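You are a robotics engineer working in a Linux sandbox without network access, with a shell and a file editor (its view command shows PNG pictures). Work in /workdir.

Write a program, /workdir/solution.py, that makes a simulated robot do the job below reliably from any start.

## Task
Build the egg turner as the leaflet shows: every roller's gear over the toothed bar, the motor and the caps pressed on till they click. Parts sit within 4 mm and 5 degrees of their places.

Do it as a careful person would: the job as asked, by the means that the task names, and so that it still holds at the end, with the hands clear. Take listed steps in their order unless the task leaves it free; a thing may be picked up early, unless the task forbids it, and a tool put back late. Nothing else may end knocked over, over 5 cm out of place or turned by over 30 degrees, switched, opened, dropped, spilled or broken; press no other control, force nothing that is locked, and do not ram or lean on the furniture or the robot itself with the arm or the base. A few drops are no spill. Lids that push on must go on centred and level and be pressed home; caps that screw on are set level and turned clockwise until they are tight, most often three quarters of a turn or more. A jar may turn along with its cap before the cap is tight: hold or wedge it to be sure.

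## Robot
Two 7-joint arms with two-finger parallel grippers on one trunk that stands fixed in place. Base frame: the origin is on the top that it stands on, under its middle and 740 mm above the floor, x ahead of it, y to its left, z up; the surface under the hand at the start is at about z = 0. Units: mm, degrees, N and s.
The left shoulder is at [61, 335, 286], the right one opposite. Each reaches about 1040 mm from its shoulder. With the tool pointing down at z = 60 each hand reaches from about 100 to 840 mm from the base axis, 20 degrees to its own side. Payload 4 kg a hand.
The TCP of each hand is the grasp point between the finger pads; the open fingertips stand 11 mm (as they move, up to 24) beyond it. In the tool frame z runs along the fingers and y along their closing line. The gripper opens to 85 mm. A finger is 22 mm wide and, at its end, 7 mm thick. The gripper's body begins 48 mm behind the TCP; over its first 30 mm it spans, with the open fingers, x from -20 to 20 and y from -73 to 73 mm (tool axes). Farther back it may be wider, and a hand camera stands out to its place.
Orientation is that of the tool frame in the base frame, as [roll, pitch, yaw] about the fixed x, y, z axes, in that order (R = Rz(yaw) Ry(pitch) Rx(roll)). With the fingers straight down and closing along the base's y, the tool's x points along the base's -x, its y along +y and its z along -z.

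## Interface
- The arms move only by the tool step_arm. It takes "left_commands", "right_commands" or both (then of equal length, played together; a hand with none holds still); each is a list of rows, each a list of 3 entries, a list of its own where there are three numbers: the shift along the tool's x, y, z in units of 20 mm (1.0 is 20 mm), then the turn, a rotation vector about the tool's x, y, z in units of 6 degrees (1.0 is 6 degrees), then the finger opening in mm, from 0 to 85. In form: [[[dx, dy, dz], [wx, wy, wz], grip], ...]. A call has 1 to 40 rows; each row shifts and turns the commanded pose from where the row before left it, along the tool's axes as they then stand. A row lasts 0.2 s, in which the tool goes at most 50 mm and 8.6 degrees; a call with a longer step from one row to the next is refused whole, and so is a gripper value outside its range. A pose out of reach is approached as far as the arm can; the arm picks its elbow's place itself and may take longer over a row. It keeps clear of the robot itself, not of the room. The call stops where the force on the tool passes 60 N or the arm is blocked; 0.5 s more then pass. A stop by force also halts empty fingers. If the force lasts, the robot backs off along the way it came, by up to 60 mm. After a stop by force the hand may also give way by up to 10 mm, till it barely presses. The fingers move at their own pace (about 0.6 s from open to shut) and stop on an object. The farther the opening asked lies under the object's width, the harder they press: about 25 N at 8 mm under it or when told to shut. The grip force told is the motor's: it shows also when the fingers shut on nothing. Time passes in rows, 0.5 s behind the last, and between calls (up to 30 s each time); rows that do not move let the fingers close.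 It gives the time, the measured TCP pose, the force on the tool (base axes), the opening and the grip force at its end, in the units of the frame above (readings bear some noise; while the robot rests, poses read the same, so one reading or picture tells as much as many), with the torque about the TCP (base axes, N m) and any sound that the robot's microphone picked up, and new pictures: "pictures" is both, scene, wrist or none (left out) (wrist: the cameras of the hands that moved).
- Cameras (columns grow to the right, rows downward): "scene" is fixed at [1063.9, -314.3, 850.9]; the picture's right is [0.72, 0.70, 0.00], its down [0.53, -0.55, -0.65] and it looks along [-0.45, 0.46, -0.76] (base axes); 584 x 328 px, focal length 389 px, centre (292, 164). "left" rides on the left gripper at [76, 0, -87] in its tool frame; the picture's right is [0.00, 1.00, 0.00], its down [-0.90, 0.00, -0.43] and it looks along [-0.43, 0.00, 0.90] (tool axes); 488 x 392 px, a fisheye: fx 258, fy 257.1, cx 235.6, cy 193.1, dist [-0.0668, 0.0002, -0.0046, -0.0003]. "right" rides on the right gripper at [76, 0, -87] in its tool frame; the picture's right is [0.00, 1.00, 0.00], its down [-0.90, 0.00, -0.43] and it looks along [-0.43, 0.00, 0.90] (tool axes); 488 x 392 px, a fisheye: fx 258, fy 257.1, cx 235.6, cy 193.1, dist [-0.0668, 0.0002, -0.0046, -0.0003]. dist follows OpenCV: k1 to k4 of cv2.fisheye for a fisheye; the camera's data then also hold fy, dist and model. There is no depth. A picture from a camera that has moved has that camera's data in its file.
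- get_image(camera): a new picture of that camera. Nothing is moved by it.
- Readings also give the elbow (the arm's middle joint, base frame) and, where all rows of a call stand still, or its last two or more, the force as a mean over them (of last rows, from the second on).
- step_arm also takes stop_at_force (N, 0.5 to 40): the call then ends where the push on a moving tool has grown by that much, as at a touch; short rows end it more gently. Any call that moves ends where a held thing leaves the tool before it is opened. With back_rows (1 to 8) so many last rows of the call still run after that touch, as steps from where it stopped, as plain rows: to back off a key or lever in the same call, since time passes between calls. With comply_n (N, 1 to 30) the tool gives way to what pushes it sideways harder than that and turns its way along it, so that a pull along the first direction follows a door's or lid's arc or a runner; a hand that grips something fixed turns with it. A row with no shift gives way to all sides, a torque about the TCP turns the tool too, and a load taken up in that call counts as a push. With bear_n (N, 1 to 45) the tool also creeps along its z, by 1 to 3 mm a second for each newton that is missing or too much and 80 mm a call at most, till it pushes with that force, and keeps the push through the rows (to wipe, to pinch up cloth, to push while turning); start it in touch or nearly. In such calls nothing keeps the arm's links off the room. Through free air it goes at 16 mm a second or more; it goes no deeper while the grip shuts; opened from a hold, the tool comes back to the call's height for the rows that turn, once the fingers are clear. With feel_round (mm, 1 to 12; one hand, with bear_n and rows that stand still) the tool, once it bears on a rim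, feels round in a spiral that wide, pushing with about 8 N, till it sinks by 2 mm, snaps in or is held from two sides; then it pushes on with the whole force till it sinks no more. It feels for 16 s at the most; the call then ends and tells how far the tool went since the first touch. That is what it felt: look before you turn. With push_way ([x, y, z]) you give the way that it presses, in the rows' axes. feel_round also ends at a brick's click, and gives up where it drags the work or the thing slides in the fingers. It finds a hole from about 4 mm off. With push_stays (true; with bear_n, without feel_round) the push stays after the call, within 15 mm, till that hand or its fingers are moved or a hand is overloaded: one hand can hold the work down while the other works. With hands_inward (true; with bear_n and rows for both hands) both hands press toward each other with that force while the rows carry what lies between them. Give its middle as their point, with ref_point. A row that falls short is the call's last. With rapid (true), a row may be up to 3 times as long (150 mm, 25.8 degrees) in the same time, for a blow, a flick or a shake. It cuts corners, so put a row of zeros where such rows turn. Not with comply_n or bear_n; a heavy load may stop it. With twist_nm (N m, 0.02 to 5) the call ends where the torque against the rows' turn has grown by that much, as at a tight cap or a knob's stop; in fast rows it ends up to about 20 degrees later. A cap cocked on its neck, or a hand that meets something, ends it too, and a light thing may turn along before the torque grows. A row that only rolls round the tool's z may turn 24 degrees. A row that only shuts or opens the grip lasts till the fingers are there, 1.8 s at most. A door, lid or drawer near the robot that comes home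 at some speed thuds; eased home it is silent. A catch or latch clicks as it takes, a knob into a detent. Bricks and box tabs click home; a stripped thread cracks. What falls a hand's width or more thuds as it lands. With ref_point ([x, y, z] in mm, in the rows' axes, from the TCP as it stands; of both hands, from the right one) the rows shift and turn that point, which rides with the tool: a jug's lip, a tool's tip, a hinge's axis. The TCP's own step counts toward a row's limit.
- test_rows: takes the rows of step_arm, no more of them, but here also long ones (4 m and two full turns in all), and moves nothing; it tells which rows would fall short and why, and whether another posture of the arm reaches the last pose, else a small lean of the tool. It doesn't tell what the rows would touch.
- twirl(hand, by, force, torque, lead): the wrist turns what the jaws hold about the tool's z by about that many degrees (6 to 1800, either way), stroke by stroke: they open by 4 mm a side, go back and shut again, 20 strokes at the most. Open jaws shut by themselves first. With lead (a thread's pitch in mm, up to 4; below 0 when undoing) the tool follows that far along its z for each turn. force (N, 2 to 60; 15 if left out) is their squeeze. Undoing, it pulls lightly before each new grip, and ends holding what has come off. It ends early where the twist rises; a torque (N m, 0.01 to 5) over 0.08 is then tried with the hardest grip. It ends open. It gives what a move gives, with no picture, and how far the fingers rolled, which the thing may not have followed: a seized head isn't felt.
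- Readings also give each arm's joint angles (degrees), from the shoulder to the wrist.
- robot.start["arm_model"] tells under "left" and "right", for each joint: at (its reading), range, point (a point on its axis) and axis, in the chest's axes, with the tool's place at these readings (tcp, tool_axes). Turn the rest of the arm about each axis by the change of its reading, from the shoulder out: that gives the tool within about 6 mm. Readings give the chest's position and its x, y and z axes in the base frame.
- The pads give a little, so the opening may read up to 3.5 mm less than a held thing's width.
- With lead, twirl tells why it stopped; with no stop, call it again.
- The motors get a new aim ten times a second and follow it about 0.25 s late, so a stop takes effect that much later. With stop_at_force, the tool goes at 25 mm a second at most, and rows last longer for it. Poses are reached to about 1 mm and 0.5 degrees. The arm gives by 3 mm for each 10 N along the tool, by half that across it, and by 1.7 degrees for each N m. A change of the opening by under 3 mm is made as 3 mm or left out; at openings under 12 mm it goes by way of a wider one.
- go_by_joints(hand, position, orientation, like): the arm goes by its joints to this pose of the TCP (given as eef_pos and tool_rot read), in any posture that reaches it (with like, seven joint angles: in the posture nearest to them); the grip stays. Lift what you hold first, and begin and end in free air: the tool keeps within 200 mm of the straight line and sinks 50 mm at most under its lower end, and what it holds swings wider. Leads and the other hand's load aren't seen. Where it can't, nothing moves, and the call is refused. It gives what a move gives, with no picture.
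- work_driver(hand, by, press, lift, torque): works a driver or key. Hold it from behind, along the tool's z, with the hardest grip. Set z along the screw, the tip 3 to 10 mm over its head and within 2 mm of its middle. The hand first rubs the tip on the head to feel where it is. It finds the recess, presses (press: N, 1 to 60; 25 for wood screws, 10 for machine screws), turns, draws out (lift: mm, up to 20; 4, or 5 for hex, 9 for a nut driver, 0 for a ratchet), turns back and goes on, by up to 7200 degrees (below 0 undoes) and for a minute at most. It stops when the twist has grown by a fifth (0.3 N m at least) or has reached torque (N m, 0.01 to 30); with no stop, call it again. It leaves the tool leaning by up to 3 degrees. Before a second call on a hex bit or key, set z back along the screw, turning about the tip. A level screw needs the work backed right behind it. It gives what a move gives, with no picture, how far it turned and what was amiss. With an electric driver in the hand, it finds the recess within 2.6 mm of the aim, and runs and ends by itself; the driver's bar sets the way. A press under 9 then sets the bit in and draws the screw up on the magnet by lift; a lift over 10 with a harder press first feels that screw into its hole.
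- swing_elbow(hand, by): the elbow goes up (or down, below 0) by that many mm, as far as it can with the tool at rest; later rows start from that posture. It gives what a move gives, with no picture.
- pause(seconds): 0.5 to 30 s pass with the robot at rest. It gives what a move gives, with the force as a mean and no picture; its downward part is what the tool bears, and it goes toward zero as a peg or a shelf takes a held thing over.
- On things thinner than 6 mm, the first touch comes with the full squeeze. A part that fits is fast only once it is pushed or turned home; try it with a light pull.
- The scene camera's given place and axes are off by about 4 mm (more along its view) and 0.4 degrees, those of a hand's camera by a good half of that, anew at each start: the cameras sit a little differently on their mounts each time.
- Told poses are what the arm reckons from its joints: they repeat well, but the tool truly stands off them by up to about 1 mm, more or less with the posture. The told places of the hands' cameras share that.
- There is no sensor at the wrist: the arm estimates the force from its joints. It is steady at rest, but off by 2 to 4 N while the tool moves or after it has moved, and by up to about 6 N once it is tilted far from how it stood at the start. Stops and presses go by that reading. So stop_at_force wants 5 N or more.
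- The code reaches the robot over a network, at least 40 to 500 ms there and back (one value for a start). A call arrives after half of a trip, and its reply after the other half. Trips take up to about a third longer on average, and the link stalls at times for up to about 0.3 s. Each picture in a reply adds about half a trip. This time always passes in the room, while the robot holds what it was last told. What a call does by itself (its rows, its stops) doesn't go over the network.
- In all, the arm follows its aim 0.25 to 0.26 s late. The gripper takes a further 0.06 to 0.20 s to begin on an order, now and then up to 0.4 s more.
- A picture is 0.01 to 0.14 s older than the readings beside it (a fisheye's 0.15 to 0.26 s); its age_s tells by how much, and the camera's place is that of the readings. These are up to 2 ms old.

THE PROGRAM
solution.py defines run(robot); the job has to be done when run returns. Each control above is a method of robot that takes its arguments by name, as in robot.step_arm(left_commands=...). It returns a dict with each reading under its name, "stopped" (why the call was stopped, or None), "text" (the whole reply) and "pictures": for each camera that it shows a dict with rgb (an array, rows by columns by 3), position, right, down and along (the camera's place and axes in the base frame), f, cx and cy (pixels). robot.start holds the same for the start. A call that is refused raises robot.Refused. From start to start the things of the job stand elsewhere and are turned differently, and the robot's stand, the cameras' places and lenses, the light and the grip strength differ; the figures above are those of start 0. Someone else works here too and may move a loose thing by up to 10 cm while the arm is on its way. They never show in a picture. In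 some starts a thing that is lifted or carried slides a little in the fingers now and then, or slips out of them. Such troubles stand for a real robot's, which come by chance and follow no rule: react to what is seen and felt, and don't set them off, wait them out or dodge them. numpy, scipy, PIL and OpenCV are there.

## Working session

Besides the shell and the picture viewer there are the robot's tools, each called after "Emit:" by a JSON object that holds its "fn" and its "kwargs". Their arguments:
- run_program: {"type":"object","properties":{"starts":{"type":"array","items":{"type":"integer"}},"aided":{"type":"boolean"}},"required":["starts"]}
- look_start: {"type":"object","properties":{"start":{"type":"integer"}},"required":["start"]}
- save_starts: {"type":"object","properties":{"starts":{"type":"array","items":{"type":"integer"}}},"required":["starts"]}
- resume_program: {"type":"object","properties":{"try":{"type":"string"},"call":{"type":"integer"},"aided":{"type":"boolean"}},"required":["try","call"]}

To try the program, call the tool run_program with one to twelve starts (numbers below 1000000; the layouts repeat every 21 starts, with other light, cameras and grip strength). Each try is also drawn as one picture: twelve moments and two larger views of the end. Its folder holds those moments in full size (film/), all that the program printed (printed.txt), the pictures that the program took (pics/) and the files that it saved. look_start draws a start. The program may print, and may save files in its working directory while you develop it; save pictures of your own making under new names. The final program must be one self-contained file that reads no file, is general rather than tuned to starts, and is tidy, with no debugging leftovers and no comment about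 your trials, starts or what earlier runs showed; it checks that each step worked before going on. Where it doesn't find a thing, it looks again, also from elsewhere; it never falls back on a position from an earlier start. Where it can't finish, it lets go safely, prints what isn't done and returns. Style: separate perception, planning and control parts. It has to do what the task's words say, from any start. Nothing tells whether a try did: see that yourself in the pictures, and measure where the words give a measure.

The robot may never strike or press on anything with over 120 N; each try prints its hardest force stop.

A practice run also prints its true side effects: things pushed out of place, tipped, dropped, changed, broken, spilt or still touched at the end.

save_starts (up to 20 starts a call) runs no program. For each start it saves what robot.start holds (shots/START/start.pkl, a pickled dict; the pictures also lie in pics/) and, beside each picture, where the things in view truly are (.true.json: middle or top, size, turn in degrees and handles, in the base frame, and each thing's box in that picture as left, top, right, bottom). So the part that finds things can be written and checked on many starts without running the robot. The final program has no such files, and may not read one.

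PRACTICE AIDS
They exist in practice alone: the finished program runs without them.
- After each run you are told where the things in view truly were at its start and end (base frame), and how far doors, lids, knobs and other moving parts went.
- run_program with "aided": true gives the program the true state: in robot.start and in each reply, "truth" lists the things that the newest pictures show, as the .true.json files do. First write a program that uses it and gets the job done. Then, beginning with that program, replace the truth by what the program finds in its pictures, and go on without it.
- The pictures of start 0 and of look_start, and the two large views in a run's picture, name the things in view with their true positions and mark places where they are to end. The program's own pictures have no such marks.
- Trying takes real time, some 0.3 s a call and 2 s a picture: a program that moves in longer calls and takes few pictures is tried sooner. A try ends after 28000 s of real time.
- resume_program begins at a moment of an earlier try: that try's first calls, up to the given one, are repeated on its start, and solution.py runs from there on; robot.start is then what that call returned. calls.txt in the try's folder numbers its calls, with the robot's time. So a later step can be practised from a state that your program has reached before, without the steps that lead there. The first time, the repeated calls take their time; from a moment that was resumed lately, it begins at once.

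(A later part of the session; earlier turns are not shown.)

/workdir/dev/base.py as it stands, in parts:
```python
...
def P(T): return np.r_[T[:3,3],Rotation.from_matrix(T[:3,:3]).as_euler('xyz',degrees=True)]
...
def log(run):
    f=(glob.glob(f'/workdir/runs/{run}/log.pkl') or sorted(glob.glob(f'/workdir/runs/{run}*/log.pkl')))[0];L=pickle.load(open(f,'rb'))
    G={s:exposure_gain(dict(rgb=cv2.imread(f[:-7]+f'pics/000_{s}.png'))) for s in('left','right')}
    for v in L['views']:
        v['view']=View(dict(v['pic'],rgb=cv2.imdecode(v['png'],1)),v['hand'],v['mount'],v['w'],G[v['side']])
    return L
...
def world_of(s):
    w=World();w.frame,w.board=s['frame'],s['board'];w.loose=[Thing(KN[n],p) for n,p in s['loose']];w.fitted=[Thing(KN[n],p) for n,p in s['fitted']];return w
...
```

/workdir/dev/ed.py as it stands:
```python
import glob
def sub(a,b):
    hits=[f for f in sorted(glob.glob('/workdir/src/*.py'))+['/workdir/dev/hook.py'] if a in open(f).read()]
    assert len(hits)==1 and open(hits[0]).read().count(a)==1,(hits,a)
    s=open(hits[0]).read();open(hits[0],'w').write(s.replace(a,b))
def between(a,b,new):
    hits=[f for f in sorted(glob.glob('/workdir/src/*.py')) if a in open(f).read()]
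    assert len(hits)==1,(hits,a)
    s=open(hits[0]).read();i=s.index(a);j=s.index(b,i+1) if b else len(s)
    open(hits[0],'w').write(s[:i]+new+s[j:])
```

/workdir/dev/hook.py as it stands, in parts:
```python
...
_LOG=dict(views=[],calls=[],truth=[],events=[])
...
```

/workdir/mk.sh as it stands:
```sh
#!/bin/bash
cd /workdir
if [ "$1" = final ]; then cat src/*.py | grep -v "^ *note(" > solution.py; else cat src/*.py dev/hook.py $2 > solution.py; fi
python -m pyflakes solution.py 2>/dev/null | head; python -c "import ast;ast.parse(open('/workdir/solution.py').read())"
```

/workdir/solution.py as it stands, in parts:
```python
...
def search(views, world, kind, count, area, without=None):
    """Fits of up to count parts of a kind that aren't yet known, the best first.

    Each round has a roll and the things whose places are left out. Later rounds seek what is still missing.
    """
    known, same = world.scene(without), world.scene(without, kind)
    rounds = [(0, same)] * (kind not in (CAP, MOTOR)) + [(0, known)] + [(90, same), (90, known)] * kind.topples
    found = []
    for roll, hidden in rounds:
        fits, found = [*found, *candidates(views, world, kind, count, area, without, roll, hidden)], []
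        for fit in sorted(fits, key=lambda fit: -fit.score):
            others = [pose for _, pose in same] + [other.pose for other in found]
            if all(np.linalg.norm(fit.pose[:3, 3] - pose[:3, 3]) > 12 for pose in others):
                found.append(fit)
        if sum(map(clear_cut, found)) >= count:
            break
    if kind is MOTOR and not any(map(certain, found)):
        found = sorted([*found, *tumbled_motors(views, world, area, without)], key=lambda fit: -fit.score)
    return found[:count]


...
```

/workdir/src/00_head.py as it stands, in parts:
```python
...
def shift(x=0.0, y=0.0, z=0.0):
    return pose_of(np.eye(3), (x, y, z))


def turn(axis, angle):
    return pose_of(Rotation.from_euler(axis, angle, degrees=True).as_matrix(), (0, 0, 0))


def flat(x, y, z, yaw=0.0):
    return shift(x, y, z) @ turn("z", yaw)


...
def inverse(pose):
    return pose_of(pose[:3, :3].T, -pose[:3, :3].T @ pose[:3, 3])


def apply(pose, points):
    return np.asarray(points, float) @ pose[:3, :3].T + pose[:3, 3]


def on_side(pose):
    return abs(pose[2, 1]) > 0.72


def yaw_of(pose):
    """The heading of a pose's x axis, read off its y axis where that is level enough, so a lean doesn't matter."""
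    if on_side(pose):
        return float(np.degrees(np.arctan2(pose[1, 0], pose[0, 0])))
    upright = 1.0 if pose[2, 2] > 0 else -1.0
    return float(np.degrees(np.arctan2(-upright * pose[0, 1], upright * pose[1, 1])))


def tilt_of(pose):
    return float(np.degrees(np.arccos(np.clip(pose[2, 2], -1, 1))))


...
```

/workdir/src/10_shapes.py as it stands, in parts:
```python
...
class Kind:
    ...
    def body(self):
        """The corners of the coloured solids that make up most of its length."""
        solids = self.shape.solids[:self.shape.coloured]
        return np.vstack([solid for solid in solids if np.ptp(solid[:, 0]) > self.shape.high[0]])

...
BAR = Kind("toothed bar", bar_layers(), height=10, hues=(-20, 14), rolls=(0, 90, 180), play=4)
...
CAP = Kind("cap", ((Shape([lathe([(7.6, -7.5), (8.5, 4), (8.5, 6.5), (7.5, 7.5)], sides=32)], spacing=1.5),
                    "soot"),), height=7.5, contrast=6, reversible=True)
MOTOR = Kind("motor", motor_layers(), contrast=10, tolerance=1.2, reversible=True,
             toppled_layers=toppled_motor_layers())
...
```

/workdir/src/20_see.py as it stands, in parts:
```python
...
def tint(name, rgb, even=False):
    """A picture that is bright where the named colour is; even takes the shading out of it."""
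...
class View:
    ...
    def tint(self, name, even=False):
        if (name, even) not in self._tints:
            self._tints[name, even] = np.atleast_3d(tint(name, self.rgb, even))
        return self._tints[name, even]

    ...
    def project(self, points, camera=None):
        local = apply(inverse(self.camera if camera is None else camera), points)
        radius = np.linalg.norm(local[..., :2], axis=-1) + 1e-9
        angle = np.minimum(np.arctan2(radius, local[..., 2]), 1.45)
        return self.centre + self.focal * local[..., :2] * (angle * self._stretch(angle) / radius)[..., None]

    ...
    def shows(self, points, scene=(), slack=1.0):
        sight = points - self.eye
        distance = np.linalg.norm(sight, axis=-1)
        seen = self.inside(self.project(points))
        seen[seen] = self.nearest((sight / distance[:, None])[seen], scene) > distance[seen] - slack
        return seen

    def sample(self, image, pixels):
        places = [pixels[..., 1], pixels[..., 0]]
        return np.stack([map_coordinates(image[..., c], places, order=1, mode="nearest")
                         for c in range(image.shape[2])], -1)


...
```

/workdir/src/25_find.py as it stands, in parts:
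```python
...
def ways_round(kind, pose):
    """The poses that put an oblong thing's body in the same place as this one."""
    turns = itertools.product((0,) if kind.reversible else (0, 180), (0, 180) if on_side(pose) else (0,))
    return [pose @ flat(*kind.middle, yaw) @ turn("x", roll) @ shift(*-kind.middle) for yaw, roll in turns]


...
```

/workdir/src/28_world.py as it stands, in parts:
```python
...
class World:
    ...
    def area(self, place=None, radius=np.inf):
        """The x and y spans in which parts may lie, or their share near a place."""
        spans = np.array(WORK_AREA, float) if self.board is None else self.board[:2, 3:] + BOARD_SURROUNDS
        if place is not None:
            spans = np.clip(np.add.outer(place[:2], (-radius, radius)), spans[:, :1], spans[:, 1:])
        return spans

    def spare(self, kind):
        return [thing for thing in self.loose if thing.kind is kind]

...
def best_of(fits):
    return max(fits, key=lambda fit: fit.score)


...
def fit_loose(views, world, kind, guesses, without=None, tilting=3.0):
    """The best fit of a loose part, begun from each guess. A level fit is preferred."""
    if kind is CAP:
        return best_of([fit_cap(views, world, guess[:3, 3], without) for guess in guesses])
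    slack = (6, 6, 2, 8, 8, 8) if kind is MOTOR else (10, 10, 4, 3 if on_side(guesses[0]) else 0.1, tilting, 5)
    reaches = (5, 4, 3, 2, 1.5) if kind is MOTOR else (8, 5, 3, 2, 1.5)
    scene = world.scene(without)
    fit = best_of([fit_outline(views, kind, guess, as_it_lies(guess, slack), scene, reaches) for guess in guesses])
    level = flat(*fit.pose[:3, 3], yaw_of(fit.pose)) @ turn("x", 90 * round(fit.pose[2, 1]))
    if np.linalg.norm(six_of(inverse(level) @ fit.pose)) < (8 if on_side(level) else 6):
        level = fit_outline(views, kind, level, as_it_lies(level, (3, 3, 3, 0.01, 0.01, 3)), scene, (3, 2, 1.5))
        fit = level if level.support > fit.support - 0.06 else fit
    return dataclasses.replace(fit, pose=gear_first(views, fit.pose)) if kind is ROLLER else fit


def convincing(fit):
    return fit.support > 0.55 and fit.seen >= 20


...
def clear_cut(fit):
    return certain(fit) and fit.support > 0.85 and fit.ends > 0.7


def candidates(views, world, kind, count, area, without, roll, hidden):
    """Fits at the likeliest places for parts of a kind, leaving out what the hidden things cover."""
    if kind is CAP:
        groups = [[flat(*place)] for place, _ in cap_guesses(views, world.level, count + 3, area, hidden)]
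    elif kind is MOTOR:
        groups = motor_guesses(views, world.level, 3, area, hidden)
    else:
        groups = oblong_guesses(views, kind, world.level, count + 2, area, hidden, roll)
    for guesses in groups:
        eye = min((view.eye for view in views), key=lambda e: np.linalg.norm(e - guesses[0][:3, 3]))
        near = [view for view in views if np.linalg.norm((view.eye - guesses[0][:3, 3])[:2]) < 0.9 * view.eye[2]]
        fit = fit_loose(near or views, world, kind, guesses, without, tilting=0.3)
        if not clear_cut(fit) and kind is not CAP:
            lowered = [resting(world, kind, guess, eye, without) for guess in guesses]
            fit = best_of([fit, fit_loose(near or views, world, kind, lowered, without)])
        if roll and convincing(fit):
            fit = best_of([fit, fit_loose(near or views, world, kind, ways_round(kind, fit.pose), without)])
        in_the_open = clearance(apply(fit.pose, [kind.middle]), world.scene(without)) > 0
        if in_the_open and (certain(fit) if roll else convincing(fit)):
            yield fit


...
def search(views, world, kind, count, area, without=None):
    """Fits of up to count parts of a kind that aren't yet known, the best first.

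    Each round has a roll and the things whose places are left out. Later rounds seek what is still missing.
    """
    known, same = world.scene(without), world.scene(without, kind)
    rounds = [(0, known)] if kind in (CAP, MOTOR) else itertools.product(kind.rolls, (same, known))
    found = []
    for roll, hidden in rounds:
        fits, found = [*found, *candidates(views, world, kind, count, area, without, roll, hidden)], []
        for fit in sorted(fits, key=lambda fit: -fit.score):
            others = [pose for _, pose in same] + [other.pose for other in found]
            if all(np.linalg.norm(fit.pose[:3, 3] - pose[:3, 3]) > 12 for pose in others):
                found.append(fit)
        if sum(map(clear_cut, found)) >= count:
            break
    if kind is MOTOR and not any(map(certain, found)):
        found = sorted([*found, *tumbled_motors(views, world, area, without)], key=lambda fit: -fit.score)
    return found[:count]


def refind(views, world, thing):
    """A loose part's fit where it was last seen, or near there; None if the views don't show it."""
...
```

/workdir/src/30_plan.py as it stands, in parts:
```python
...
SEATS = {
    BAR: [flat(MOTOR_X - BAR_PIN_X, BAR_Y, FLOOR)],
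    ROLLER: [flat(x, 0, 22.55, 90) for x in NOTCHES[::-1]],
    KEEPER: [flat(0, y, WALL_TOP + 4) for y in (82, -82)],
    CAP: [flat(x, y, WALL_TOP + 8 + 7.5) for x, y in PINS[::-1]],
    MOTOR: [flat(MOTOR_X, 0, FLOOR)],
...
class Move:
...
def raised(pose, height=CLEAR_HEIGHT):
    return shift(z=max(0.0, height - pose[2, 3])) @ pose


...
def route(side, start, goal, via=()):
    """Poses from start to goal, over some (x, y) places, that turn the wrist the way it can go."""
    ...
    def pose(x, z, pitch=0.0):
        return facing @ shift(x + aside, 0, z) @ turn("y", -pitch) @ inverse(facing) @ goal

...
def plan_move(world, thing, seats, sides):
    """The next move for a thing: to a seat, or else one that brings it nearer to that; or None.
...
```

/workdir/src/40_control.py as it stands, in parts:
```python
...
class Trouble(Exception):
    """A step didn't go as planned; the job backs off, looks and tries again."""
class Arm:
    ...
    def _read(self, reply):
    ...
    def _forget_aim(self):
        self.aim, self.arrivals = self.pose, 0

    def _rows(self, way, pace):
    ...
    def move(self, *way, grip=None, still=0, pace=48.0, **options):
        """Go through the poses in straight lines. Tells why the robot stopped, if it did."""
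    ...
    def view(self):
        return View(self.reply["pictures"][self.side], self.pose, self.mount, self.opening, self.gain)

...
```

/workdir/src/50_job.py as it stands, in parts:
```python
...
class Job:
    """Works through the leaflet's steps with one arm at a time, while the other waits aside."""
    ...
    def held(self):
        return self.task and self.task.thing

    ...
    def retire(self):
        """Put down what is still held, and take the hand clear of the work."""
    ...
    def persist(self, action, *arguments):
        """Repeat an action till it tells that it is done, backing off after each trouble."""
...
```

View /workdir/v/a.png

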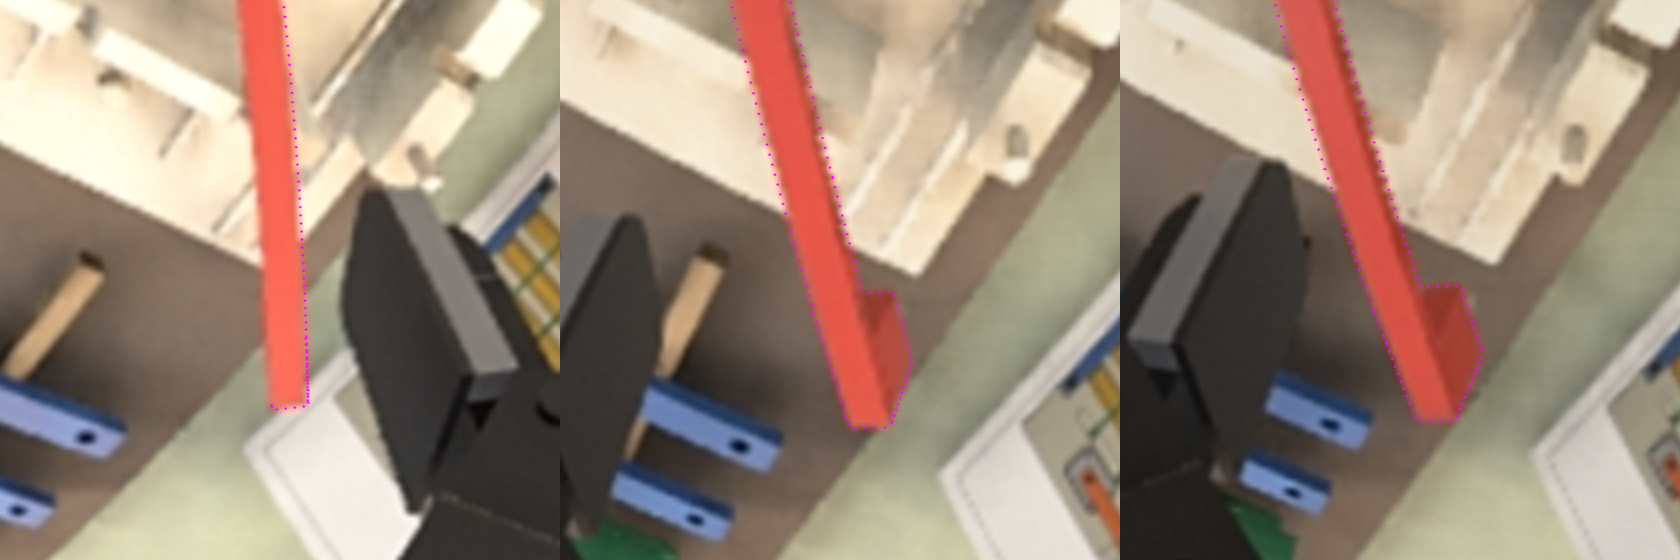

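```bash
cd /workdir/dev; cat > e.py <<'E'
from ed import *
sub('''    rounds = [(0, known)] if kind in (CAP, MOTOR) else itertools.product(kind.rolls, (same, known))
''','''    rounds = [(0, same)] * (kind not in (CAP, MOTOR)) + [(0, known)] + [(90, same), (90, known)] * kind.topples
''')
sub('''3 if on_side(guesses[0]) else 0.1, tilting, 5)''','''3 if tilt_of(guesses[0]) > 45 else 0.1, tilting, 5)''')
sub('''def candidates(views''','''def fits_along(views, world, kind, pose, without):
    """A strip's fits on the line of a pose, where its colour shows there, for each way that it may lie."""
    line = flat(*apply(pose, kind.middle), yaw_of(pose)) @ turn("y", -np.degrees(np.arcsin(pose[2, 0])))
    length = int(np.ptp(kind.body[:, 0]))
    along = np.arange(-1.3 * length, 1.3 * length)
    points = apply(line, np.outer(along, (1, 0, 0)))
    shown = np.array([view.shows(points) for view in views])
    tints = np.array([view.sample(view.tint(kind.colour), view.project(points))[:, 0] for view in views]) * shown
    votes = (np.clip(tints / max(np.percentile(tints, 90), 1), 0, 1) - 0.5) * shown
    line = line @ shift(along[np.convolve(votes.sum(0), np.ones(length), "same").argmax()])
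    return [fit_loose(views, world, kind, ways_round(kind, line @ turn("x", roll) @ shift(*-kind.middle)), without)
            for roll in kind.rolls]


def candidates(views''')
sub('''        in_the_open = clearance''','''        if kind.topples and convincing(fit) and not clear_cut(fit):
            fit = best_of([fit, *filter(certain, fits_along(near or views, world, kind, fit.pose, without))])
        in_the_open = clearance''')
sub('''        if roll and convincing(fit):
            fit = best_of([fit, fit_loose(near or views, world, kind, ways_round(kind, fit.pose), without)])
        if kind.topples and convincing(fit) and not clear_cut(fit):''','''        if convincing(fit) and (roll or kind.topples and fit.ends < 0.6):''')
E
python e.py; awk 'length>120' ../src/*.py; cat > t.py <<'E'
from base import *
from multiprocessing import Pool
cv2.setNumThreads(1)
L=log('030_start819')
V=L['views']
def one(idx):
    w=world_of(V[idx[0]]['state']);vs=[V[i]['view'] for i in idx];t=time.time()
    if V[idx[0]]['who'][0]=='examine': m=w.spare(BAR)[0];f=refind(vs,w,m)
    else:
        w=world_of(V[15]['state']);m=w.spare(BAR)[0];f=(search(vs,w,BAR,1,w.area(),m) or [None])[0]
    s='%s %.0fs '%(idx,time.time()-t)+str([(np.round(t.get('centre')).tolist(),t.get('yaw'),t.get('tilt')) for t in V[idx[0]]['truth'] or [] if 'bar' in t['name']])
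    if f:
        s+=' %s %s %.2f/%.2f/%d'%(np.round(apply(f.pose,(0,0,21.5))),np.round(P(f.pose)[3:]),f.support,f.ends,f.seen);m.pose=f.pose
        mv=plan_move(w,m,SEATS[BAR],{'left':0,'right':1.5})
        if mv: s+=' %s w%d cost %.1f lean %d->%d goal %s'%(mv.side,mv.grasp.width,mv.grasp.cost,180-tilt_of(m.pose@mv.grasp.hold),180-tilt_of(mv.goal@mv.grasp.hold),np.round(P(mv.goal)))
    print(s,flush=True)
Pool(2).map(one,([15,16],[17,18],[19,20],[21,22,23,24],[25,26],[27,28],[31,32,33,34],[35,36],[75,76],[78,79]),1)
E
OMP_NUM_THREADS=1 OPENBLAS_NUM_THREADS=1 python t.py
```

```text
[15, 16] 6s [([532.0, 239.0, 44.0], 130.0, 171)] [534. 240.  43.] [179.   7. -50.] 0.92/0.76/373 left w11 cost 0.0 lean 6->40 goal [581. 381.  53. 140.   0.   0.]
[17, 18] 7s [([532.0, 239.0, 44.0], 130.0, 171)] [533. 240.  43.] [179.   7. -51.] 0.92/0.70/491 left w11 cost 0.0 lean 6->40 goal [581. 381.  53. 140.   0.   0.]
[21, 22, 23, 24] 6s [([532.0, 239.0, 44.0], 130.0, 171)] [536. 238.  80.] [  0.  -6. 129.] 0.98/1.00/304 left w11 cost 0.0 lean 6->0 goal [25. 68.  3.  0.  0.  0.]
[19, 20] 6s [([532.0, 239.0, 44.0], 130.0, 171)] [533. 240.  43.] [-179.   -7.  129.] 0.99/1.00/325 left w11 cost 0.0 lean 6->40 goal [581. 381.  53. 140.   0. 180.]
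[27, 28] 3s [([532.0, 239.0, 44.0], 130.0, 171)] [536. 237.  79.] [  0.  -6. 129.] 0.98/0.83/310 left w11 cost 0.0 lean 5->0 goal [25. 68.  3.  0.  0.  0.]
[31, 32, 33, 34] 5s [([532.0, 239.0, 44.0], 130.0, 171)] [532. 239.  44.] [-174.   -7.  130.] 0.94/0.71/552 left w11 cost 0.0 lean 8->40 goal [581. 381.  53. 140.   0. 180.]
[35, 36] 7s [([532.0, 239.0, 44.0], 130.0, 171)] [533. 240.  44.] [180.   6. -51.] 0.91/0.72/488 left w11 cost 0.0 lean 6->40 goal [580. 380.  54. 140.   0.   0.]
[75, 76] 6s [([532.0, 239.0, 44.0], 130.0, 171)] [533. 240.  44.] [178.   6. -51.] 0.91/0.79/486 left w11 cost 0.0 lean 6->40 goal [581. 380.  53. 140.   0.   0.]
[25, 26] 24s [([532.0, 239.0, 44.0], 130.0, 171)] [533. 240.  44.] [179.   6. -51.] 0.91/0.70/479 left w11 cost 0.0 lean 6->40 goal [581. 380.  53. 140.   0.   0.]
[78, 79] 6s [([532.0, 239.0, 44.0], 130.0, 171)] [533. 240.  44.] [178.   6. -51.] 0.90/0.75/486 left w11 cost 0.0 lean 6->40 goal [581. 380.  53. 140.   0.   0.]
```

```bash
cd /workdir; cat > dev/bar_hook.py <<'E'


# ---- dev: bar alone, dropped on its way several times ----
_B=dict(rng=None,left=4)
_insert=Job.insert
def _ins(s):
    arm,kind=s.active,s.held.kind
    if _B['rng'] is None: _B['rng']=np.random.default_rng(int(abs(arm.robot.start['left_eef_pos'][0])*10+abs(arm.robot.start['right_eef_pos'][1])*1000)+1)
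    rng=_B['rng']
    if s.misses==0 and _B['left']>0:
        _B['left']-=1
        hand=s.world.frame@s.task.goal@inverse(s.hold)
        start,end=raised(arm.pose),raised(hand);way=[start,start]+route(arm.side,start,end)
        rows=arm._rows(way,48)
        k=int(rng.integers(min(4,len(rows)-3),max(1,min(12,len(rows)-2))));rows=rows[:k+3]
        for r in rows[k:]: r[2]=min(85,s.task.grasp.width+rng.choice([4,12]))
        arm._read(arm.robot.step_arm(**{arm.side+'_commands':rows}));arm._forget_aim()
        arm.move(grip=min(85,s.task.grasp.width+12),still=2)
        arm.move(grip=0,still=1)
        print('  DROP',kind.name,'row',k,np.round(arm.pose[:3,3]))
        raise Trouble('dropped')
    return _insert(s)
Job.insert=_ins
_pick0=Job.pick
def _pk2(s,move,views):
    tr=[(np.round(t['centre']).astype(int).tolist(),t.get('yaw'),t.get('tilt')) for t in _LOG['views'][-1]['truth'] or [] if 'bar' in t['name']]
    print('  BAR',np.round(apply(move.thing.pose,(0,0,21.5))),'yaw %.0f tilt %.0f'%(yaw_of(move.thing.pose),tilt_of(move.thing.pose)),'true',tr)
    _pick0(s,move,views)
Job.pick=_pk2
def _mrun(s):
    try:
        s.persist(s.get_ready)
        global TROUBLES_PER_STEP,MOVES_PER_STEP
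        TROUBLES_PER_STEP,MOVES_PER_STEP=16,50
        s.persist(s.advance,BAR);print('BAR DONE');print(' '*2000)
    except Trouble as t: print('GAVE UP',t)
    finally: s.retire()
Job.run=_mrun
E
./mk.sh dev dev/bar_hook.py
```

```text
(no output)
```

Emit:
{"fn": "run_program", "kwargs": {"starts": [720,723,726,729,732,819], "aided": true}}

```text
start 720: the program ran to its end; ended at 561 s after 169 calls; force stops 0; side effects: none; picture: runs/033_start720/film.png
truly, at the start (base frame, mm): toothed bar middle [581.0, 380.0, 41.0], turned 180.0 degrees; egg roller middle [710.0, -135.0, 26.0], turned 180.0 degrees; egg roller middle [658.0, -135.0, 26.0], turned 180.0 degrees; egg roller middle [606.0, -135.0, 26.0], turned 180.0 degrees; egg roller middle [554.0, -135.0, 26.0], turned 180.0 degrees; egg roller middle [502.0, -135.0, 26.0], turned 180.0 degrees; egg roller middle [450.0, -135.0, 26.0], turned 180.0 degrees; keeper strip middle [580.0, 430.0, 23.0], turned 180.0 degrees; lane divider middle [580.0, 532.0, 24.0], turned 180.0 degrees; keeper strip middle [580.0, 482.0, 23.0], turned 180.0 degrees; lane divider middle [580.0, 578.0, 24.0], turned 180.0 degrees; drive arm middle [690.0, 300.0, 22.0], turned 90.0 degrees; push cap middle [682.0, 48.0, 17.0], turned 35.0 degrees; push cap middle [619.0, -22.0, 17.0], turned -114.0 degrees; push cap middle [719.0, 50.0, 17.0], turned 53.0 degrees; push cap middle [739.0, 86.0, 17.0], turned 126.0 degrees
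truly, at the end (base frame, mm): toothed bar middle [461.0, 176.0, 35.0], turned 90.0 degrees; egg roller middle [710.0, -135.0, 26.0], turned 180.0 degrees; egg roller middle [658.0, -135.0, 26.0], turned 180.0 degrees; egg roller middle [606.0, -135.0, 26.0], turned 180.0 degrees; egg roller middle [554.0, -135.0, 26.0], turned 180.0 degrees; egg roller middle [502.0, -135.0, 26.0], turned 180.0 degrees; egg roller middle [450.0, -135.0, 26.0], turned 180.0 degrees; keeper strip middle [580.0, 430.0, 23.0], turned 180.0 degrees; lane divider middle [580.0, 532.0, 24.0], turned 180.0 degrees; keeper strip middle [580.0, 482.0, 23.0], turned 180.0 degrees; lane divider middle [580.0, 578.0, 24.0], turned 180.0 degrees; drive arm middle [691.0, 301.0, 22.0], turned 86.0 degrees; push cap middle [682.0, 48.0, 17.0], turned 35.0 degrees; push cap middle [619.0, -22.0, 17.0], turned -114.0 degrees; push cap middle [719.0, 50.0, 17.0], turned 53.0 degrees; push cap middle [739.0, 86.0, 17.0], turned 126.0 degrees
                                                                                                                                                                                                                                                                                                                                                                                                                                                                                                          
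cpu 144

start 723: the program ran to its end; ended at 389 s after 141 calls; force stops 0; side effects: none; picture: runs/033_start723/film.png
truly, at the start (base frame, mm): toothed bar middle [581.0, 380.0, 41.0], turned 180.0 degrees; egg roller middle [710.0, -135.0, 26.0], turned 180.0 degrees; egg roller middle [658.0, -135.0, 26.0], turned 180.0 degrees; egg roller middle [606.0, -135.0, 26.0], turned 180.0 degrees; egg roller middle [554.0, -135.0, 26.0], turned 180.0 degrees; egg roller middle [502.0, -135.0, 26.0], turned 180.0 degrees; egg roller middle [450.0, -135.0, 26.0], turned 180.0 degrees; keeper strip middle [580.0, 430.0, 23.0], turned 180.0 degrees; lane divider middle [580.0, 532.0, 24.0], turned 180.0 degrees; keeper strip middle [580.0, 482.0, 23.0], turned 180.0 degrees; lane divider middle [580.0, 578.0, 24.0], turned 180.0 degrees; drive arm middle [690.0, 300.0, 22.0], turned 90.0 degrees; push cap middle [717.0, 130.0, 17.0], turned 88.0 degrees; push cap middle [520.0, -24.0, 17.0], turned -176.0 degrees; push cap middle [713.0, 6.0, 17.0], turned -120.0 degrees; push cap middle [715.0, 68.0, 17.0], turned -7.0 degrees
truly, at the end (base frame, mm): toothed bar middle [462.0, 177.0, 35.0], turned 90.0 degrees; egg roller middle [710.0, -135.0, 26.0], turned 180.0 degrees; egg roller middle [658.0, -135.0, 26.0], turned 180.0 degrees; egg roller middle [606.0, -135.0, 26.0], turned 180.0 degrees; egg roller middle [554.0, -135.0, 26.0], turned 180.0 degrees; egg roller middle [502.0, -135.0, 26.0], turned 180.0 degrees; egg roller middle [450.0, -135.0, 26.0], turned 180.0 degrees; keeper strip middle [580.0, 430.0, 23.0], turned 180.0 degrees; lane divider middle [580.0, 532.0, 24.0], turned 180.0 degrees; keeper strip middle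 [580.0, 482.0, 23.0], turned 180.0 degrees; lane divider middle [580.0, 578.0, 24.0], turned 180.0 degrees; drive arm middle [690.0, 300.0, 22.0], turned 89.0 degrees; push cap middle [717.0, 130.0, 17.0], turned 88.0 degrees; push cap middle [520.0, -24.0, 17.0], turned -176.0 degrees; push cap middle [713.0, 6.0, 17.0], turned -120.0 degrees; push cap middle [715.0, 68.0, 17.0], turned -7.0 degrees
                                                                                                                                                                                                                                                                                                                                                                                                                                                                                                           
cpu 80

start 726: the program ran to its end; ended at 1041 s after 209 calls; force stops 0; side effects: none; picture: runs/033_start726/film.png
truly, at the start (base frame, mm): toothed bar middle [581.0, 380.0, 41.0], turned 180.0 degrees; egg roller middle [710.0, -135.0, 26.0], turned 180.0 degrees; egg roller middle [658.0, -135.0, 26.0], turned 180.0 degrees; egg roller middle [606.0, -135.0, 26.0], turned 180.0 degrees; egg roller middle [554.0, -135.0, 26.0], turned 180.0 degrees; egg roller middle [502.0, -135.0, 26.0], turned 180.0 degrees; egg roller middle [450.0, -135.0, 26.0], turned 180.0 degrees; keeper strip middle [580.0, 430.0, 23.0], turned 180.0 degrees; lane divider middle [580.0, 532.0, 24.0], turned 180.0 degrees; keeper strip middle [580.0, 482.0, 23.0], turned 180.0 degrees; lane divider middle [580.0, 578.0, 24.0], turned 180.0 degrees; drive arm middle [690.0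, 300.0, 22.0], turned 90.0 degrees; push cap middle [646.0, -20.0, 17.0], turned 83.0 degrees; push cap middle [714.0, 165.0, 17.0], turned 179.0 degrees; push cap middle [706.0, 230.0, 17.0], turned 175.0 degrees; push cap middle [730.0, 20.0, 17.0], turned 11.0 degrees
truly, at the end (base frame, mm): toothed bar middle [573.0, 357.0, 31.0], turned 174.0 degrees; egg roller middle [710.0, -135.0, 26.0], turned 180.0 degrees; egg roller middle [658.0, -135.0, 26.0], turned 180.0 degrees; egg roller middle [606.0, -135.0, 26.0], turned 180.0 degrees; egg roller middle [554.0, -135.0, 26.0], turned 180.0 degrees; egg roller middle [502.0, -135.0, 26.0], turned 180.0 degrees; egg roller middle [450.0, -135.0, 26.0], turned 180.0 degrees; keeper strip middle [580.0, 430.0, 23.0], turned 180.0 degrees; lane divider middle [580.0, 532.0, 24.0], turned 180.0 degrees; keeper strip middle [580.0, 482.0, 23.0], turned 180.0 degrees; lane divider middle [580.0, 578.0, 24.0], turned 180.0 degrees; drive arm middle [690.0, 300.0, 22.0], turned 90.0 degrees; push cap middle [646.0, -20.0, 17.0], turned 83.0 degrees; push cap middle [714.0, 165.0, 17.0], turned 179.0 degrees; push cap middle [706.0, 230.0, 17.0], turned 175.0 degrees; push cap middle [730.0, 20.0, 17.0], turned 11.0 degrees
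.  33.] yaw -6 tilt 0 true [([573, 357, 31], 174.0, 25)]
[c176 v87 t855] pick left toothed bar cost 2.5 [566. 351.  12.]
Trouble: the fingers didn't shut on the toothed bar.
[c181 v88 t883] recover 
Trouble: there is no way to take the toothed bar.
[c185 v90 t890] recover 
[c187 v90 t911] survey 
Trouble: a toothed bar isn't where it was.
[c199 v100 t997] recover 
[c201 v100 t1021] survey 
Trouble: the frame isn't in sight.
[c206 v104 t1034] recover 
GAVE UP a step has failed too often
cpu 662

start 729: the program ran to its end; ended at 506 s after 156 calls; force stops 0; side effects: none; picture: runs/033_start729/film.png
truly, at the start (base frame, mm): toothed bar middle [581.0, 380.0, 41.0], turned 180.0 degrees; egg roller middle [710.0, -135.0, 26.0], turned 180.0 degrees; egg roller middle [658.0, -135.0, 26.0], turned 180.0 degrees; egg roller middle [606.0, -135.0, 26.0], turned 180.0 degrees; egg roller middle [554.0, -135.0, 26.0], turned 180.0 degrees; egg roller middle [502.0, -135.0, 26.0], turned 180.0 degrees; egg roller middle [450.0, -135.0, 26.0], turned 180.0 degrees; keeper strip middle [580.0, 430.0, 23.0], turned 180.0 degrees; lane divider middle [580.0, 532.0, 24.0], turned 180.0 degrees; keeper strip middle [580.0, 482.0, 23.0], turned 180.0 degrees; lane divider middle [580.0, 578.0, 24.0], turned 180.0 degrees; drive arm middle [690.0, 300.0, 22.0], turned 90.0 degrees; push cap middle [685.0, 5.0, 17.0], turned 90.0 degrees; push cap middle [739.0, -15.0, 17.0], turned -144.0 degrees; push cap middle [735.0, 93.0, 17.0], turned -159.0 degrees; push cap middle [589.0, -9.0, 17.0], turned 68.0 degrees
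truly, at the end (base frame, mm): toothed bar middle [462.0, 176.0, 35.0], turned 90.0 degrees; egg roller middle [710.0, -135.0, 26.0], turned 180.0 degrees; egg roller middle [658.0, -135.0, 26.0], turned 180.0 degrees; egg roller middle [606.0, -135.0, 26.0], turned 180.0 degrees; egg roller middle [554.0, -135.0, 26.0], turned 180.0 degrees; egg roller middle [502.0, -135.0, 26.0], turned 180.0 degrees; egg roller middle [450.0, -135.0, 26.0], turned 180.0 degrees; keeper strip middle [580.0, 430.0, 23.0], turned 180.0 degrees; lane divider middle [580.0, 532.0, 24.0], turned 180.0 degrees; keeper strip middle [580.0, 482.0, 23.0], turned 180.0 degrees; lane divider middle [580.0, 578.0, 24.0], turned 180.0 degrees; drive arm middle [690.0, 300.0, 22.0], turned 90.0 degrees; push cap middle [685.0, 5.0, 17.0], turned 90.0 degrees; push cap middle [739.0, -15.0, 17.0], turned -144.0 degrees; push cap middle [735.0, 93.0, 17.0], turned -159.0 degrees; push cap middle [589.0, -9.0, 17.0], turned 68.0 degrees
                                                                                                                                                                                                                                                                                                                                                                                                                                                                                                          
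cpu 121

start 732: the program ran to its end; ended at 592 s after 165 calls; force stops 0; side effects: none; picture: runs/033_start732/film.png
truly, at the start (base frame, mm): toothed bar middle [581.0, 380.0, 41.0], turned 180.0 degrees; egg roller middle [710.0, -135.0, 26.0], turned 180.0 degrees; egg roller middle [658.0, -135.0, 26.0], turned 180.0 degrees; egg roller middle [606.0, -135.0, 26.0], turned 180.0 degrees; egg roller middle [554.0, -135.0, 26.0], turned 180.0 degrees; egg roller middle [502.0, -135.0, 26.0], turned 180.0 degrees; egg roller middle [450.0, -135.0, 26.0], turned 180.0 degrees; keeper strip middle [580.0, 430.0, 23.0], turned 180.0 degrees; lane divider middle [580.0, 532.0, 24.0], turned 180.0 degrees; keeper strip middle [580.0, 482.0, 23.0], turned 180.0 degrees; lane divider middle [580.0, 578.0, 24.0], turned 180.0 degrees; drive arm middle [690.0, 300.0, 22.0], turned 90.0 degrees; push cap middle [718.0, 263.0, 17.0], turned 110.0 degrees; push cap middle [656.0, 3.0, 17.0], turned -19.0 degrees; push cap middle [595.0, -10.0, 17.0], turned 136.0 degrees; push cap middle [758.0, 374.0, 8.0], turned 73.0 degrees
truly, at the end (base frame, mm): toothed bar middle [462.0, 177.0, 35.0], turned 90.0 degrees; egg roller middle [710.0, -135.0, 26.0], turned 180.0 degrees; egg roller middle [658.0, -135.0, 26.0], turned 180.0 degrees; egg roller middle [606.0, -135.0, 26.0], turned 180.0 degrees; egg roller middle [554.0, -135.0, 26.0], turned 180.0 degrees; egg roller middle [502.0, -135.0, 26.0], turned 180.0 degrees; egg roller middle [450.0, -135.0, 26.0], turned 180.0 degrees; keeper strip middle [580.0, 430.0, 23.0], turned 180.0 degrees; lane divider middle [580.0, 532.0, 24.0], turned 180.0 degrees; keeper strip middle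 [580.0, 482.0, 23.0], turned 180.0 degrees; lane divider middle [580.0, 578.0, 24.0], turned 180.0 degrees; drive arm middle [691.0, 299.0, 22.0], turned 82.0 degrees; push cap middle [718.0, 263.0, 17.0], turned 110.0 degrees; push cap middle [656.0, 3.0, 17.0], turned -19.0 degrees; push cap middle [595.0, -10.0, 17.0], turned 136.0 degrees; push cap middle [758.0, 374.0, 8.0], turned 73.0 degrees
                                                                                                                                                                                                                                                                                                                                                                                                                                                                                                          
cpu 168

start 819: the program ran to its end; ended at 646 s after 204 calls; force stops 0; side effects: none; picture: runs/033_start819/film.png
truly, at the start (base frame, mm): toothed bar middle [580.0, 380.0, 41.0], turned -180.0 degrees; egg roller middle [711.0, -135.0, 26.0], turned -180.0 degrees; egg roller middle [659.0, -135.0, 26.0], turned -180.0 degrees; egg roller middle [607.0, -135.0, 26.0], turned -180.0 degrees; egg roller middle [555.0, -135.0, 26.0], turned -180.0 degrees; egg roller middle [503.0, -135.0, 26.0], turned -180.0 degrees; egg roller middle [451.0, -135.0, 26.0], turned -180.0 degrees; keeper strip middle [580.0, 430.0, 23.0], turned -180.0 degrees; lane divider middle [580.0, 532.0, 24.0], turned -180.0 degrees; keeper strip middle [580.0, 482.0, 23.0], turned -180.0 degrees; lane divider middle [580.0, 578.0, 24.0], turned -180.0 degrees; drive arm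 middle [690.0, 300.0, 22.0], turned 90.0 degrees; push cap middle [662.0, -22.0, 17.0], turned -104.0 degrees; push cap middle [609.0, -22.0, 17.0], turned 85.0 degrees; push cap middle [757.0, 59.0, 8.0], turned 86.0 degrees; push cap middle [758.0, 157.0, 8.0], turned -93.0 degrees
truly, at the end (base frame, mm): toothed bar middle [462.0, 176.0, 35.0], turned 90.0 degrees; egg roller middle [711.0, -135.0, 26.0], turned 180.0 degrees; egg roller middle [659.0, -135.0, 26.0], turned 180.0 degrees; egg roller middle [607.0, -135.0, 26.0], turned 180.0 degrees; egg roller middle [555.0, -135.0, 26.0], turned 180.0 degrees; egg roller middle [503.0, -135.0, 26.0], turned 180.0 degrees; egg roller middle [451.0, -135.0, 26.0], turned 180.0 degrees; keeper strip middle [580.0, 430.0, 23.0], turned 180.0 degrees; lane divider middle [580.0, 532.0, 24.0], turned 180.0 degrees; keeper strip middle [580.0, 482.0, 23.0], turned 180.0 degrees; lane divider middle [580.0, 578.0, 24.0], turned 180.0 degrees; drive arm middle [690.0, 301.0, 22.0], turned 88.0 degrees; push cap middle [662.0, -22.0, 17.0], turned -104.0 degrees; push cap middle [609.0, -22.0, 17.0], turned 85.0 degrees; push cap middle [757.0, 59.0, 8.0], turned 86.0 degrees; push cap middle [758.0, 157.0, 8.0], turned -93.0 degrees
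                                                                                                                                                                                                                                                                                                                                                                                                                                                                                                          
cpu 175
```

```bash
cd /workdir; for s in 720 723 726 729 732 819; do echo == $s; grep -v "dropped\|recover\|held\|^ *$\|gap\|down \|check" runs/033_start$s/printed.txt | sed 's/\[c[0-9]* //; s/toothed bar//; s/cost.*//; s/Trouble: /T:/' | cut -c1-100 | paste -sd' ' | sed 's/  */ /g; s/DROP/\n DROP/g'; done
```

```text
== 720
 BAR [583. 380. 40.] yaw 180 tilt 0 true [([581, 380, 41], 180.0, 0)] v14 t110] pick left 
 DROP row 5 [459. 349. 140.] BAR [580. 324. 35.] yaw 151 tilt 2 true [([580, 324, 37], 151.0, 3)] v19 t144] pick left 
 DROP row 9 [462. 303. 140.] BAR [524. 216. 20.] yaw 112 tilt 90 true [([524, 214, 21], 112.0, 93)] v24 t180] pick left BAR [582. 378. 40.] yaw -180 tilt 0 true [([581, 378, 41], -179.0, 0)] v27 t213] pick left 
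 DROP row 9 [461. 326. 140.] BAR [536. 250. 47.] yaw 130 tilt 180 true [([535, 250, 48], 130.0, 180)] v32 t270] pick left BAR [583. 396. 18.] yaw -176 tilt 111 true [([583, 396, 19], -175.0, 111)] v37 t321] pick left BAR [581. 395. 40.] yaw 180 tilt 0 true [([580, 395, 41], -180.0, 0)] v40 t352] pick left 
 DROP row 9 [461. 332. 140.] BAR [531. 249. 55.] yaw 124 tilt 167 true [([529, 252, 55], 125.0, 167)] v45 t400] pick left BAR [715. 328. 26.] yaw 57 tilt 94 true [([715, 330, 26], 58.0, 93)] v50 t460] pick left BAR [582. 357. 19.] yaw -1 tilt 108 true [([581, 357, 19], 0.0, 111)] v53 t491] pick left BAR [583. 390. 40.] yaw 179 tilt 0 true [([581, 390, 41], 179.0, 0)] v56 t524] pick left BAR DONE cpu 144
== 723
 BAR [583. 380. 41.] yaw 180 tilt 0 true [([581, 380, 41], 180.0, 0)] v14 t106] pick left 
 DROP row 11 [463. 314. 140.] BAR [520. 189. 37.] yaw 117 tilt 1 true [([520, 190, 37], 117.0, 2)] v19 t134] pick left 
 DROP row 4 [463. 302. 140.] BAR [507. 184. 37.] yaw 108 tilt 1 true [([507, 185, 37], 108.0, 3)] v24 t163] pick left 
 DROP row 3 [464. 302. 140.] BAR [478. 175. 18.] yaw 109 tilt 104 true [([478, 176, 18], 109.0, 106)] v29 t194] pick left BAR [580. 357. 21.] yaw -180 tilt 102 true [([580, 357, 21], -180.0, 104)] v32 t220] pick left BAR [582. 389. 41.] yaw -179 tilt 0 true [([581, 389, 41], -178.0, 0)] v35 t257] pick left 
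 DROP row 6 [460. 347. 140.] BAR [587. 336. 16.] yaw 153 tilt 98 true [([587, 335, 16], 154.0, 100)] v40 t288] pick left BAR [651. 120. 19.] yaw -90 tilt 85 true [([651, 121, 15], -90.0, 90)] v43 t314] pick left BAR [582. 397. 41.] yaw -179 tilt 0 true [([580, 397, 41], -179.0, 0)] v46 t356] pick left BAR DONE cpu 80
== 726
 BAR [583. 381. 42.] yaw -180 tilt 0 true [([581, 380, 41], 180.0, 0)] v14 t107] pick left 
 DROP row 9 [461. 326. 140.] BAR [515. 239. 39.] yaw -80 tilt 164 true [([516, 239, 38], 100.0, 164)] v19 t139] pick left BAR [585. 363. 19.] yaw 179 tilt 111 true [([584, 362, 19], 179.0, 111)] v24 t174] pick left BAR [581. 397. 41.] yaw -179 tilt 0 true [([580, 396, 41], -179.0, 0)] v27 t202] pick left 
 DROP row 5 [457. 360. 140.] BAR [582. 349. 35.] yaw 174 tilt 0 true [([573, 357, 31], 174.0, 25)] v32 t250] pick left T:the fingers met something over the . BAR [572. 351. 32.] yaw -6 tilt 0 true [([573, 357, 31], 174.0, 25)] v39 t327] pick left T:the fingers didn't shut on the . T:a isn't where it was. v46 t416] survey T:there is no way to take the . v52 t499] survey T:a isn't where it was. v62 t607] survey T:there is no way to take the . v68 t690] survey T:the frame isn't in sight. v72 t707] survey BAR [567. 351. 32.] yaw -6 tilt 0 true [([573, 357, 31], 174.0, 25)] v78 t755] pick left T:the fingers didn't shut on the . BAR [567. 352. 32.] yaw -6 tilt 0 true [([573, 357, 31], 174.0, 25)] v81 t788] pick left T:the fingers didn't shut on the . BAR [567. 351. 32.] yaw -6 tilt 0 true [([573, 357, 31], 174.0, 25)] v84 t822] pick left T:the fingers didn't shut on the . BAR [566. 351. 33.] yaw -6 tilt 0 true [([573, 357, 31], 174.0, 25)] v87 t855] pick left T:the fingers didn't shut on the . T:there is no way to take the . v90 t911] survey T:a isn't where it was.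 v100 t1021] survey T:the frame isn't in sight. GAVE UP a step has failed too often cpu 662
== 729
 BAR [582. 380. 41.] yaw 180 tilt 0 true [([581, 380, 41], 180.0, 0)] v14 t109] pick left 
 DROP row 11 [462. 315. 140.] BAR [528. 185. 39.] yaw 120 tilt 0 true [([528, 186, 37], 120.0, 2)] v19 t145] pick left 
 DROP row 4 [463. 310. 140.] BAR [505. 181. 2.] yaw -73 tilt 177 true [([505, 179, 37], 107.0, 4)] v24 t178] pick left BAR [584. 373. 41.] yaw 179 tilt 0 true [([582, 372, 41], 179.0, 0)] v29 t219] pick left 
 DROP row 9 [462. 320. 140.] BAR [494. 276. 63.] yaw 139 tilt 96 true [([492, 277, 60], 139.0, 96)] v34 t265] pick left BAR [577. 358. 21.] yaw -180 tilt 102 true [([578, 358, 21], 180.0, 104)] v37 t294] pick left BAR [584. 385. 41.] yaw 180 tilt 0 true [([582, 385, 41], 180.0, 0)] v40 t323] pick left 
 DROP row 9 [462. 324. 140.] BAR [531. 236. 44.] yaw 128 tilt 170 true [([530, 236, 44], 127.0, 170)] v45 t377] pick left BAR [585. 402. 19.] yaw -178 tilt 111 true [([584, 402, 19], -178.0, 111)] v50 t437] pick left BAR [582. 394. 41.] yaw 180 tilt 0 true [([580, 393, 41], 180.0, 0)] v53 t468] pick left BAR DONE cpu 121
== 732
 BAR [582. 380. 42.] yaw -180 tilt 0 true [([581, 380, 41], 180.0, 0)] v14 t112] pick left 
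 DROP row 9 [460. 325. 141.] BAR [528. 237. 45.] yaw -48 tilt 171 true [([529, 237, 43], 133.0, 171)] v19 t164] pick left BAR [584. 364. 20.] yaw 176 tilt 112 true [([583, 364, 19], 176.0, 111)] v24 t245] pick left BAR [581. 379. 42.] yaw -180 tilt 0 true [([580, 379, 41], -180.0, 0)] v27 t278] pick left 
 DROP row 9 [460. 325. 141.] BAR [538. 230. 80.] yaw 118 tilt 6 true [([538, 230, 79], 118.0, 7)] v32 t318] pick left 
 DROP row 4 [462. 301. 140.] BAR [466. 182. 17.] yaw 103 tilt 110 true [([467, 182, 16], 103.0, 112)] v37 t365] pick left BAR [579. 357. 21.] yaw -180 tilt 102 true [([580, 357, 21], -180.0, 104)] v40 t394] pick left BAR [582. 381. 42.] yaw -180 tilt 0 true [([581, 381, 41], -180.0, 0)] v43 t425] pick left 
 DROP row 8 [460. 332. 140.] BAR [547. 304. 25.] yaw 158 tilt 99 true [([545, 305, 23], 158.0, 91)] v48 t474] pick left BAR [577. 356. 22.] yaw 180 tilt 102 true [([578, 357, 21], 180.0, 104)] v51 t523] pick left BAR [582. 380. 42.] yaw 180 tilt 0 true [([580, 380, 41], 180.0, 0)] v54 t553] pick left BAR DONE cpu 168
== 819
 BAR [581. 380. 40.] yaw 180 tilt 0 true [([580, 380, 41], -180.0, 0)] v14 t105] pick left 
 DROP row 10 [461. 320. 140.] BAR [523. 200. 32.] yaw -81 tilt 166 true [([523, 200, 31], 100.0, 167)] v19 t138] pick left BAR [585. 363. 19.] yaw 175 tilt 111 true [([584, 363, 19], 175.0, 111)] v24 t174] pick left BAR [582. 396. 41.] yaw 180 tilt 0 true [([580, 396, 41], -180.0, 0)] v27 t203] pick left 
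 DROP row 6 [458. 353. 141.] BAR [586. 336. 16.] yaw 154 tilt 96 true [([586, 336, 16], 154.0, 100)] v32 t255] pick left T:the fingers met something over the . BAR [586. 336. 15.] yaw 154 tilt 102 true [([587, 336, 16], 154.0, 100)] v35 t279] pick left T:the fingers met something over the . BAR [586. 336. 17.] yaw 154 tilt 98 true [([587, 336, 16], 154.0, 100)] v38 t304] pick left T:the fingers met something over the . BAR [588. 336. 17.] yaw 154 tilt 98 true [([587, 336, 16], 154.0, 100)] v41 t349] pick left T:the fingers met something over the . BAR [587. 336. 16.] yaw 154 tilt 98 true [([587, 336, 16], 154.0, 100)] v44 t376] pick left BAR [651. 230. 16.] yaw -60 tilt 90 true [([651, 230, 17], -60.0, 90)] v47 t405] pick left BAR [582. 393. 41.] yaw 179 tilt 0 true [([580, 393, 41], 179.0, 0)] v50 t434] pick left 
 DROP row 6 [459. 348. 140.] BAR [585. 339. 15.] yaw 154 tilt 98 true [([585, 338, 16], 154.0, 100)] v55 t486] pick left BAR [580. 393. 40.] yaw 180 tilt 0 true [([580, 393, 41], 180.0, 0)] v58 t518] pick left 
 DROP row 9 [460. 330. 140.] BAR [523. 237. 36.] yaw -67 tilt 165 true [([516, 234, 38], 113.0, 152)] v61 t542] pick left BAR [583. 362. 19.] yaw 177 tilt 111 true [([583, 362, 19], 177.0, 111)] v66 t583] pick left BAR [581. 396. 40.] yaw -180 tilt 0 true [([580, 396, 41], -180.0, 0)] v69 t612] pick left BAR DONE cpu 175
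```

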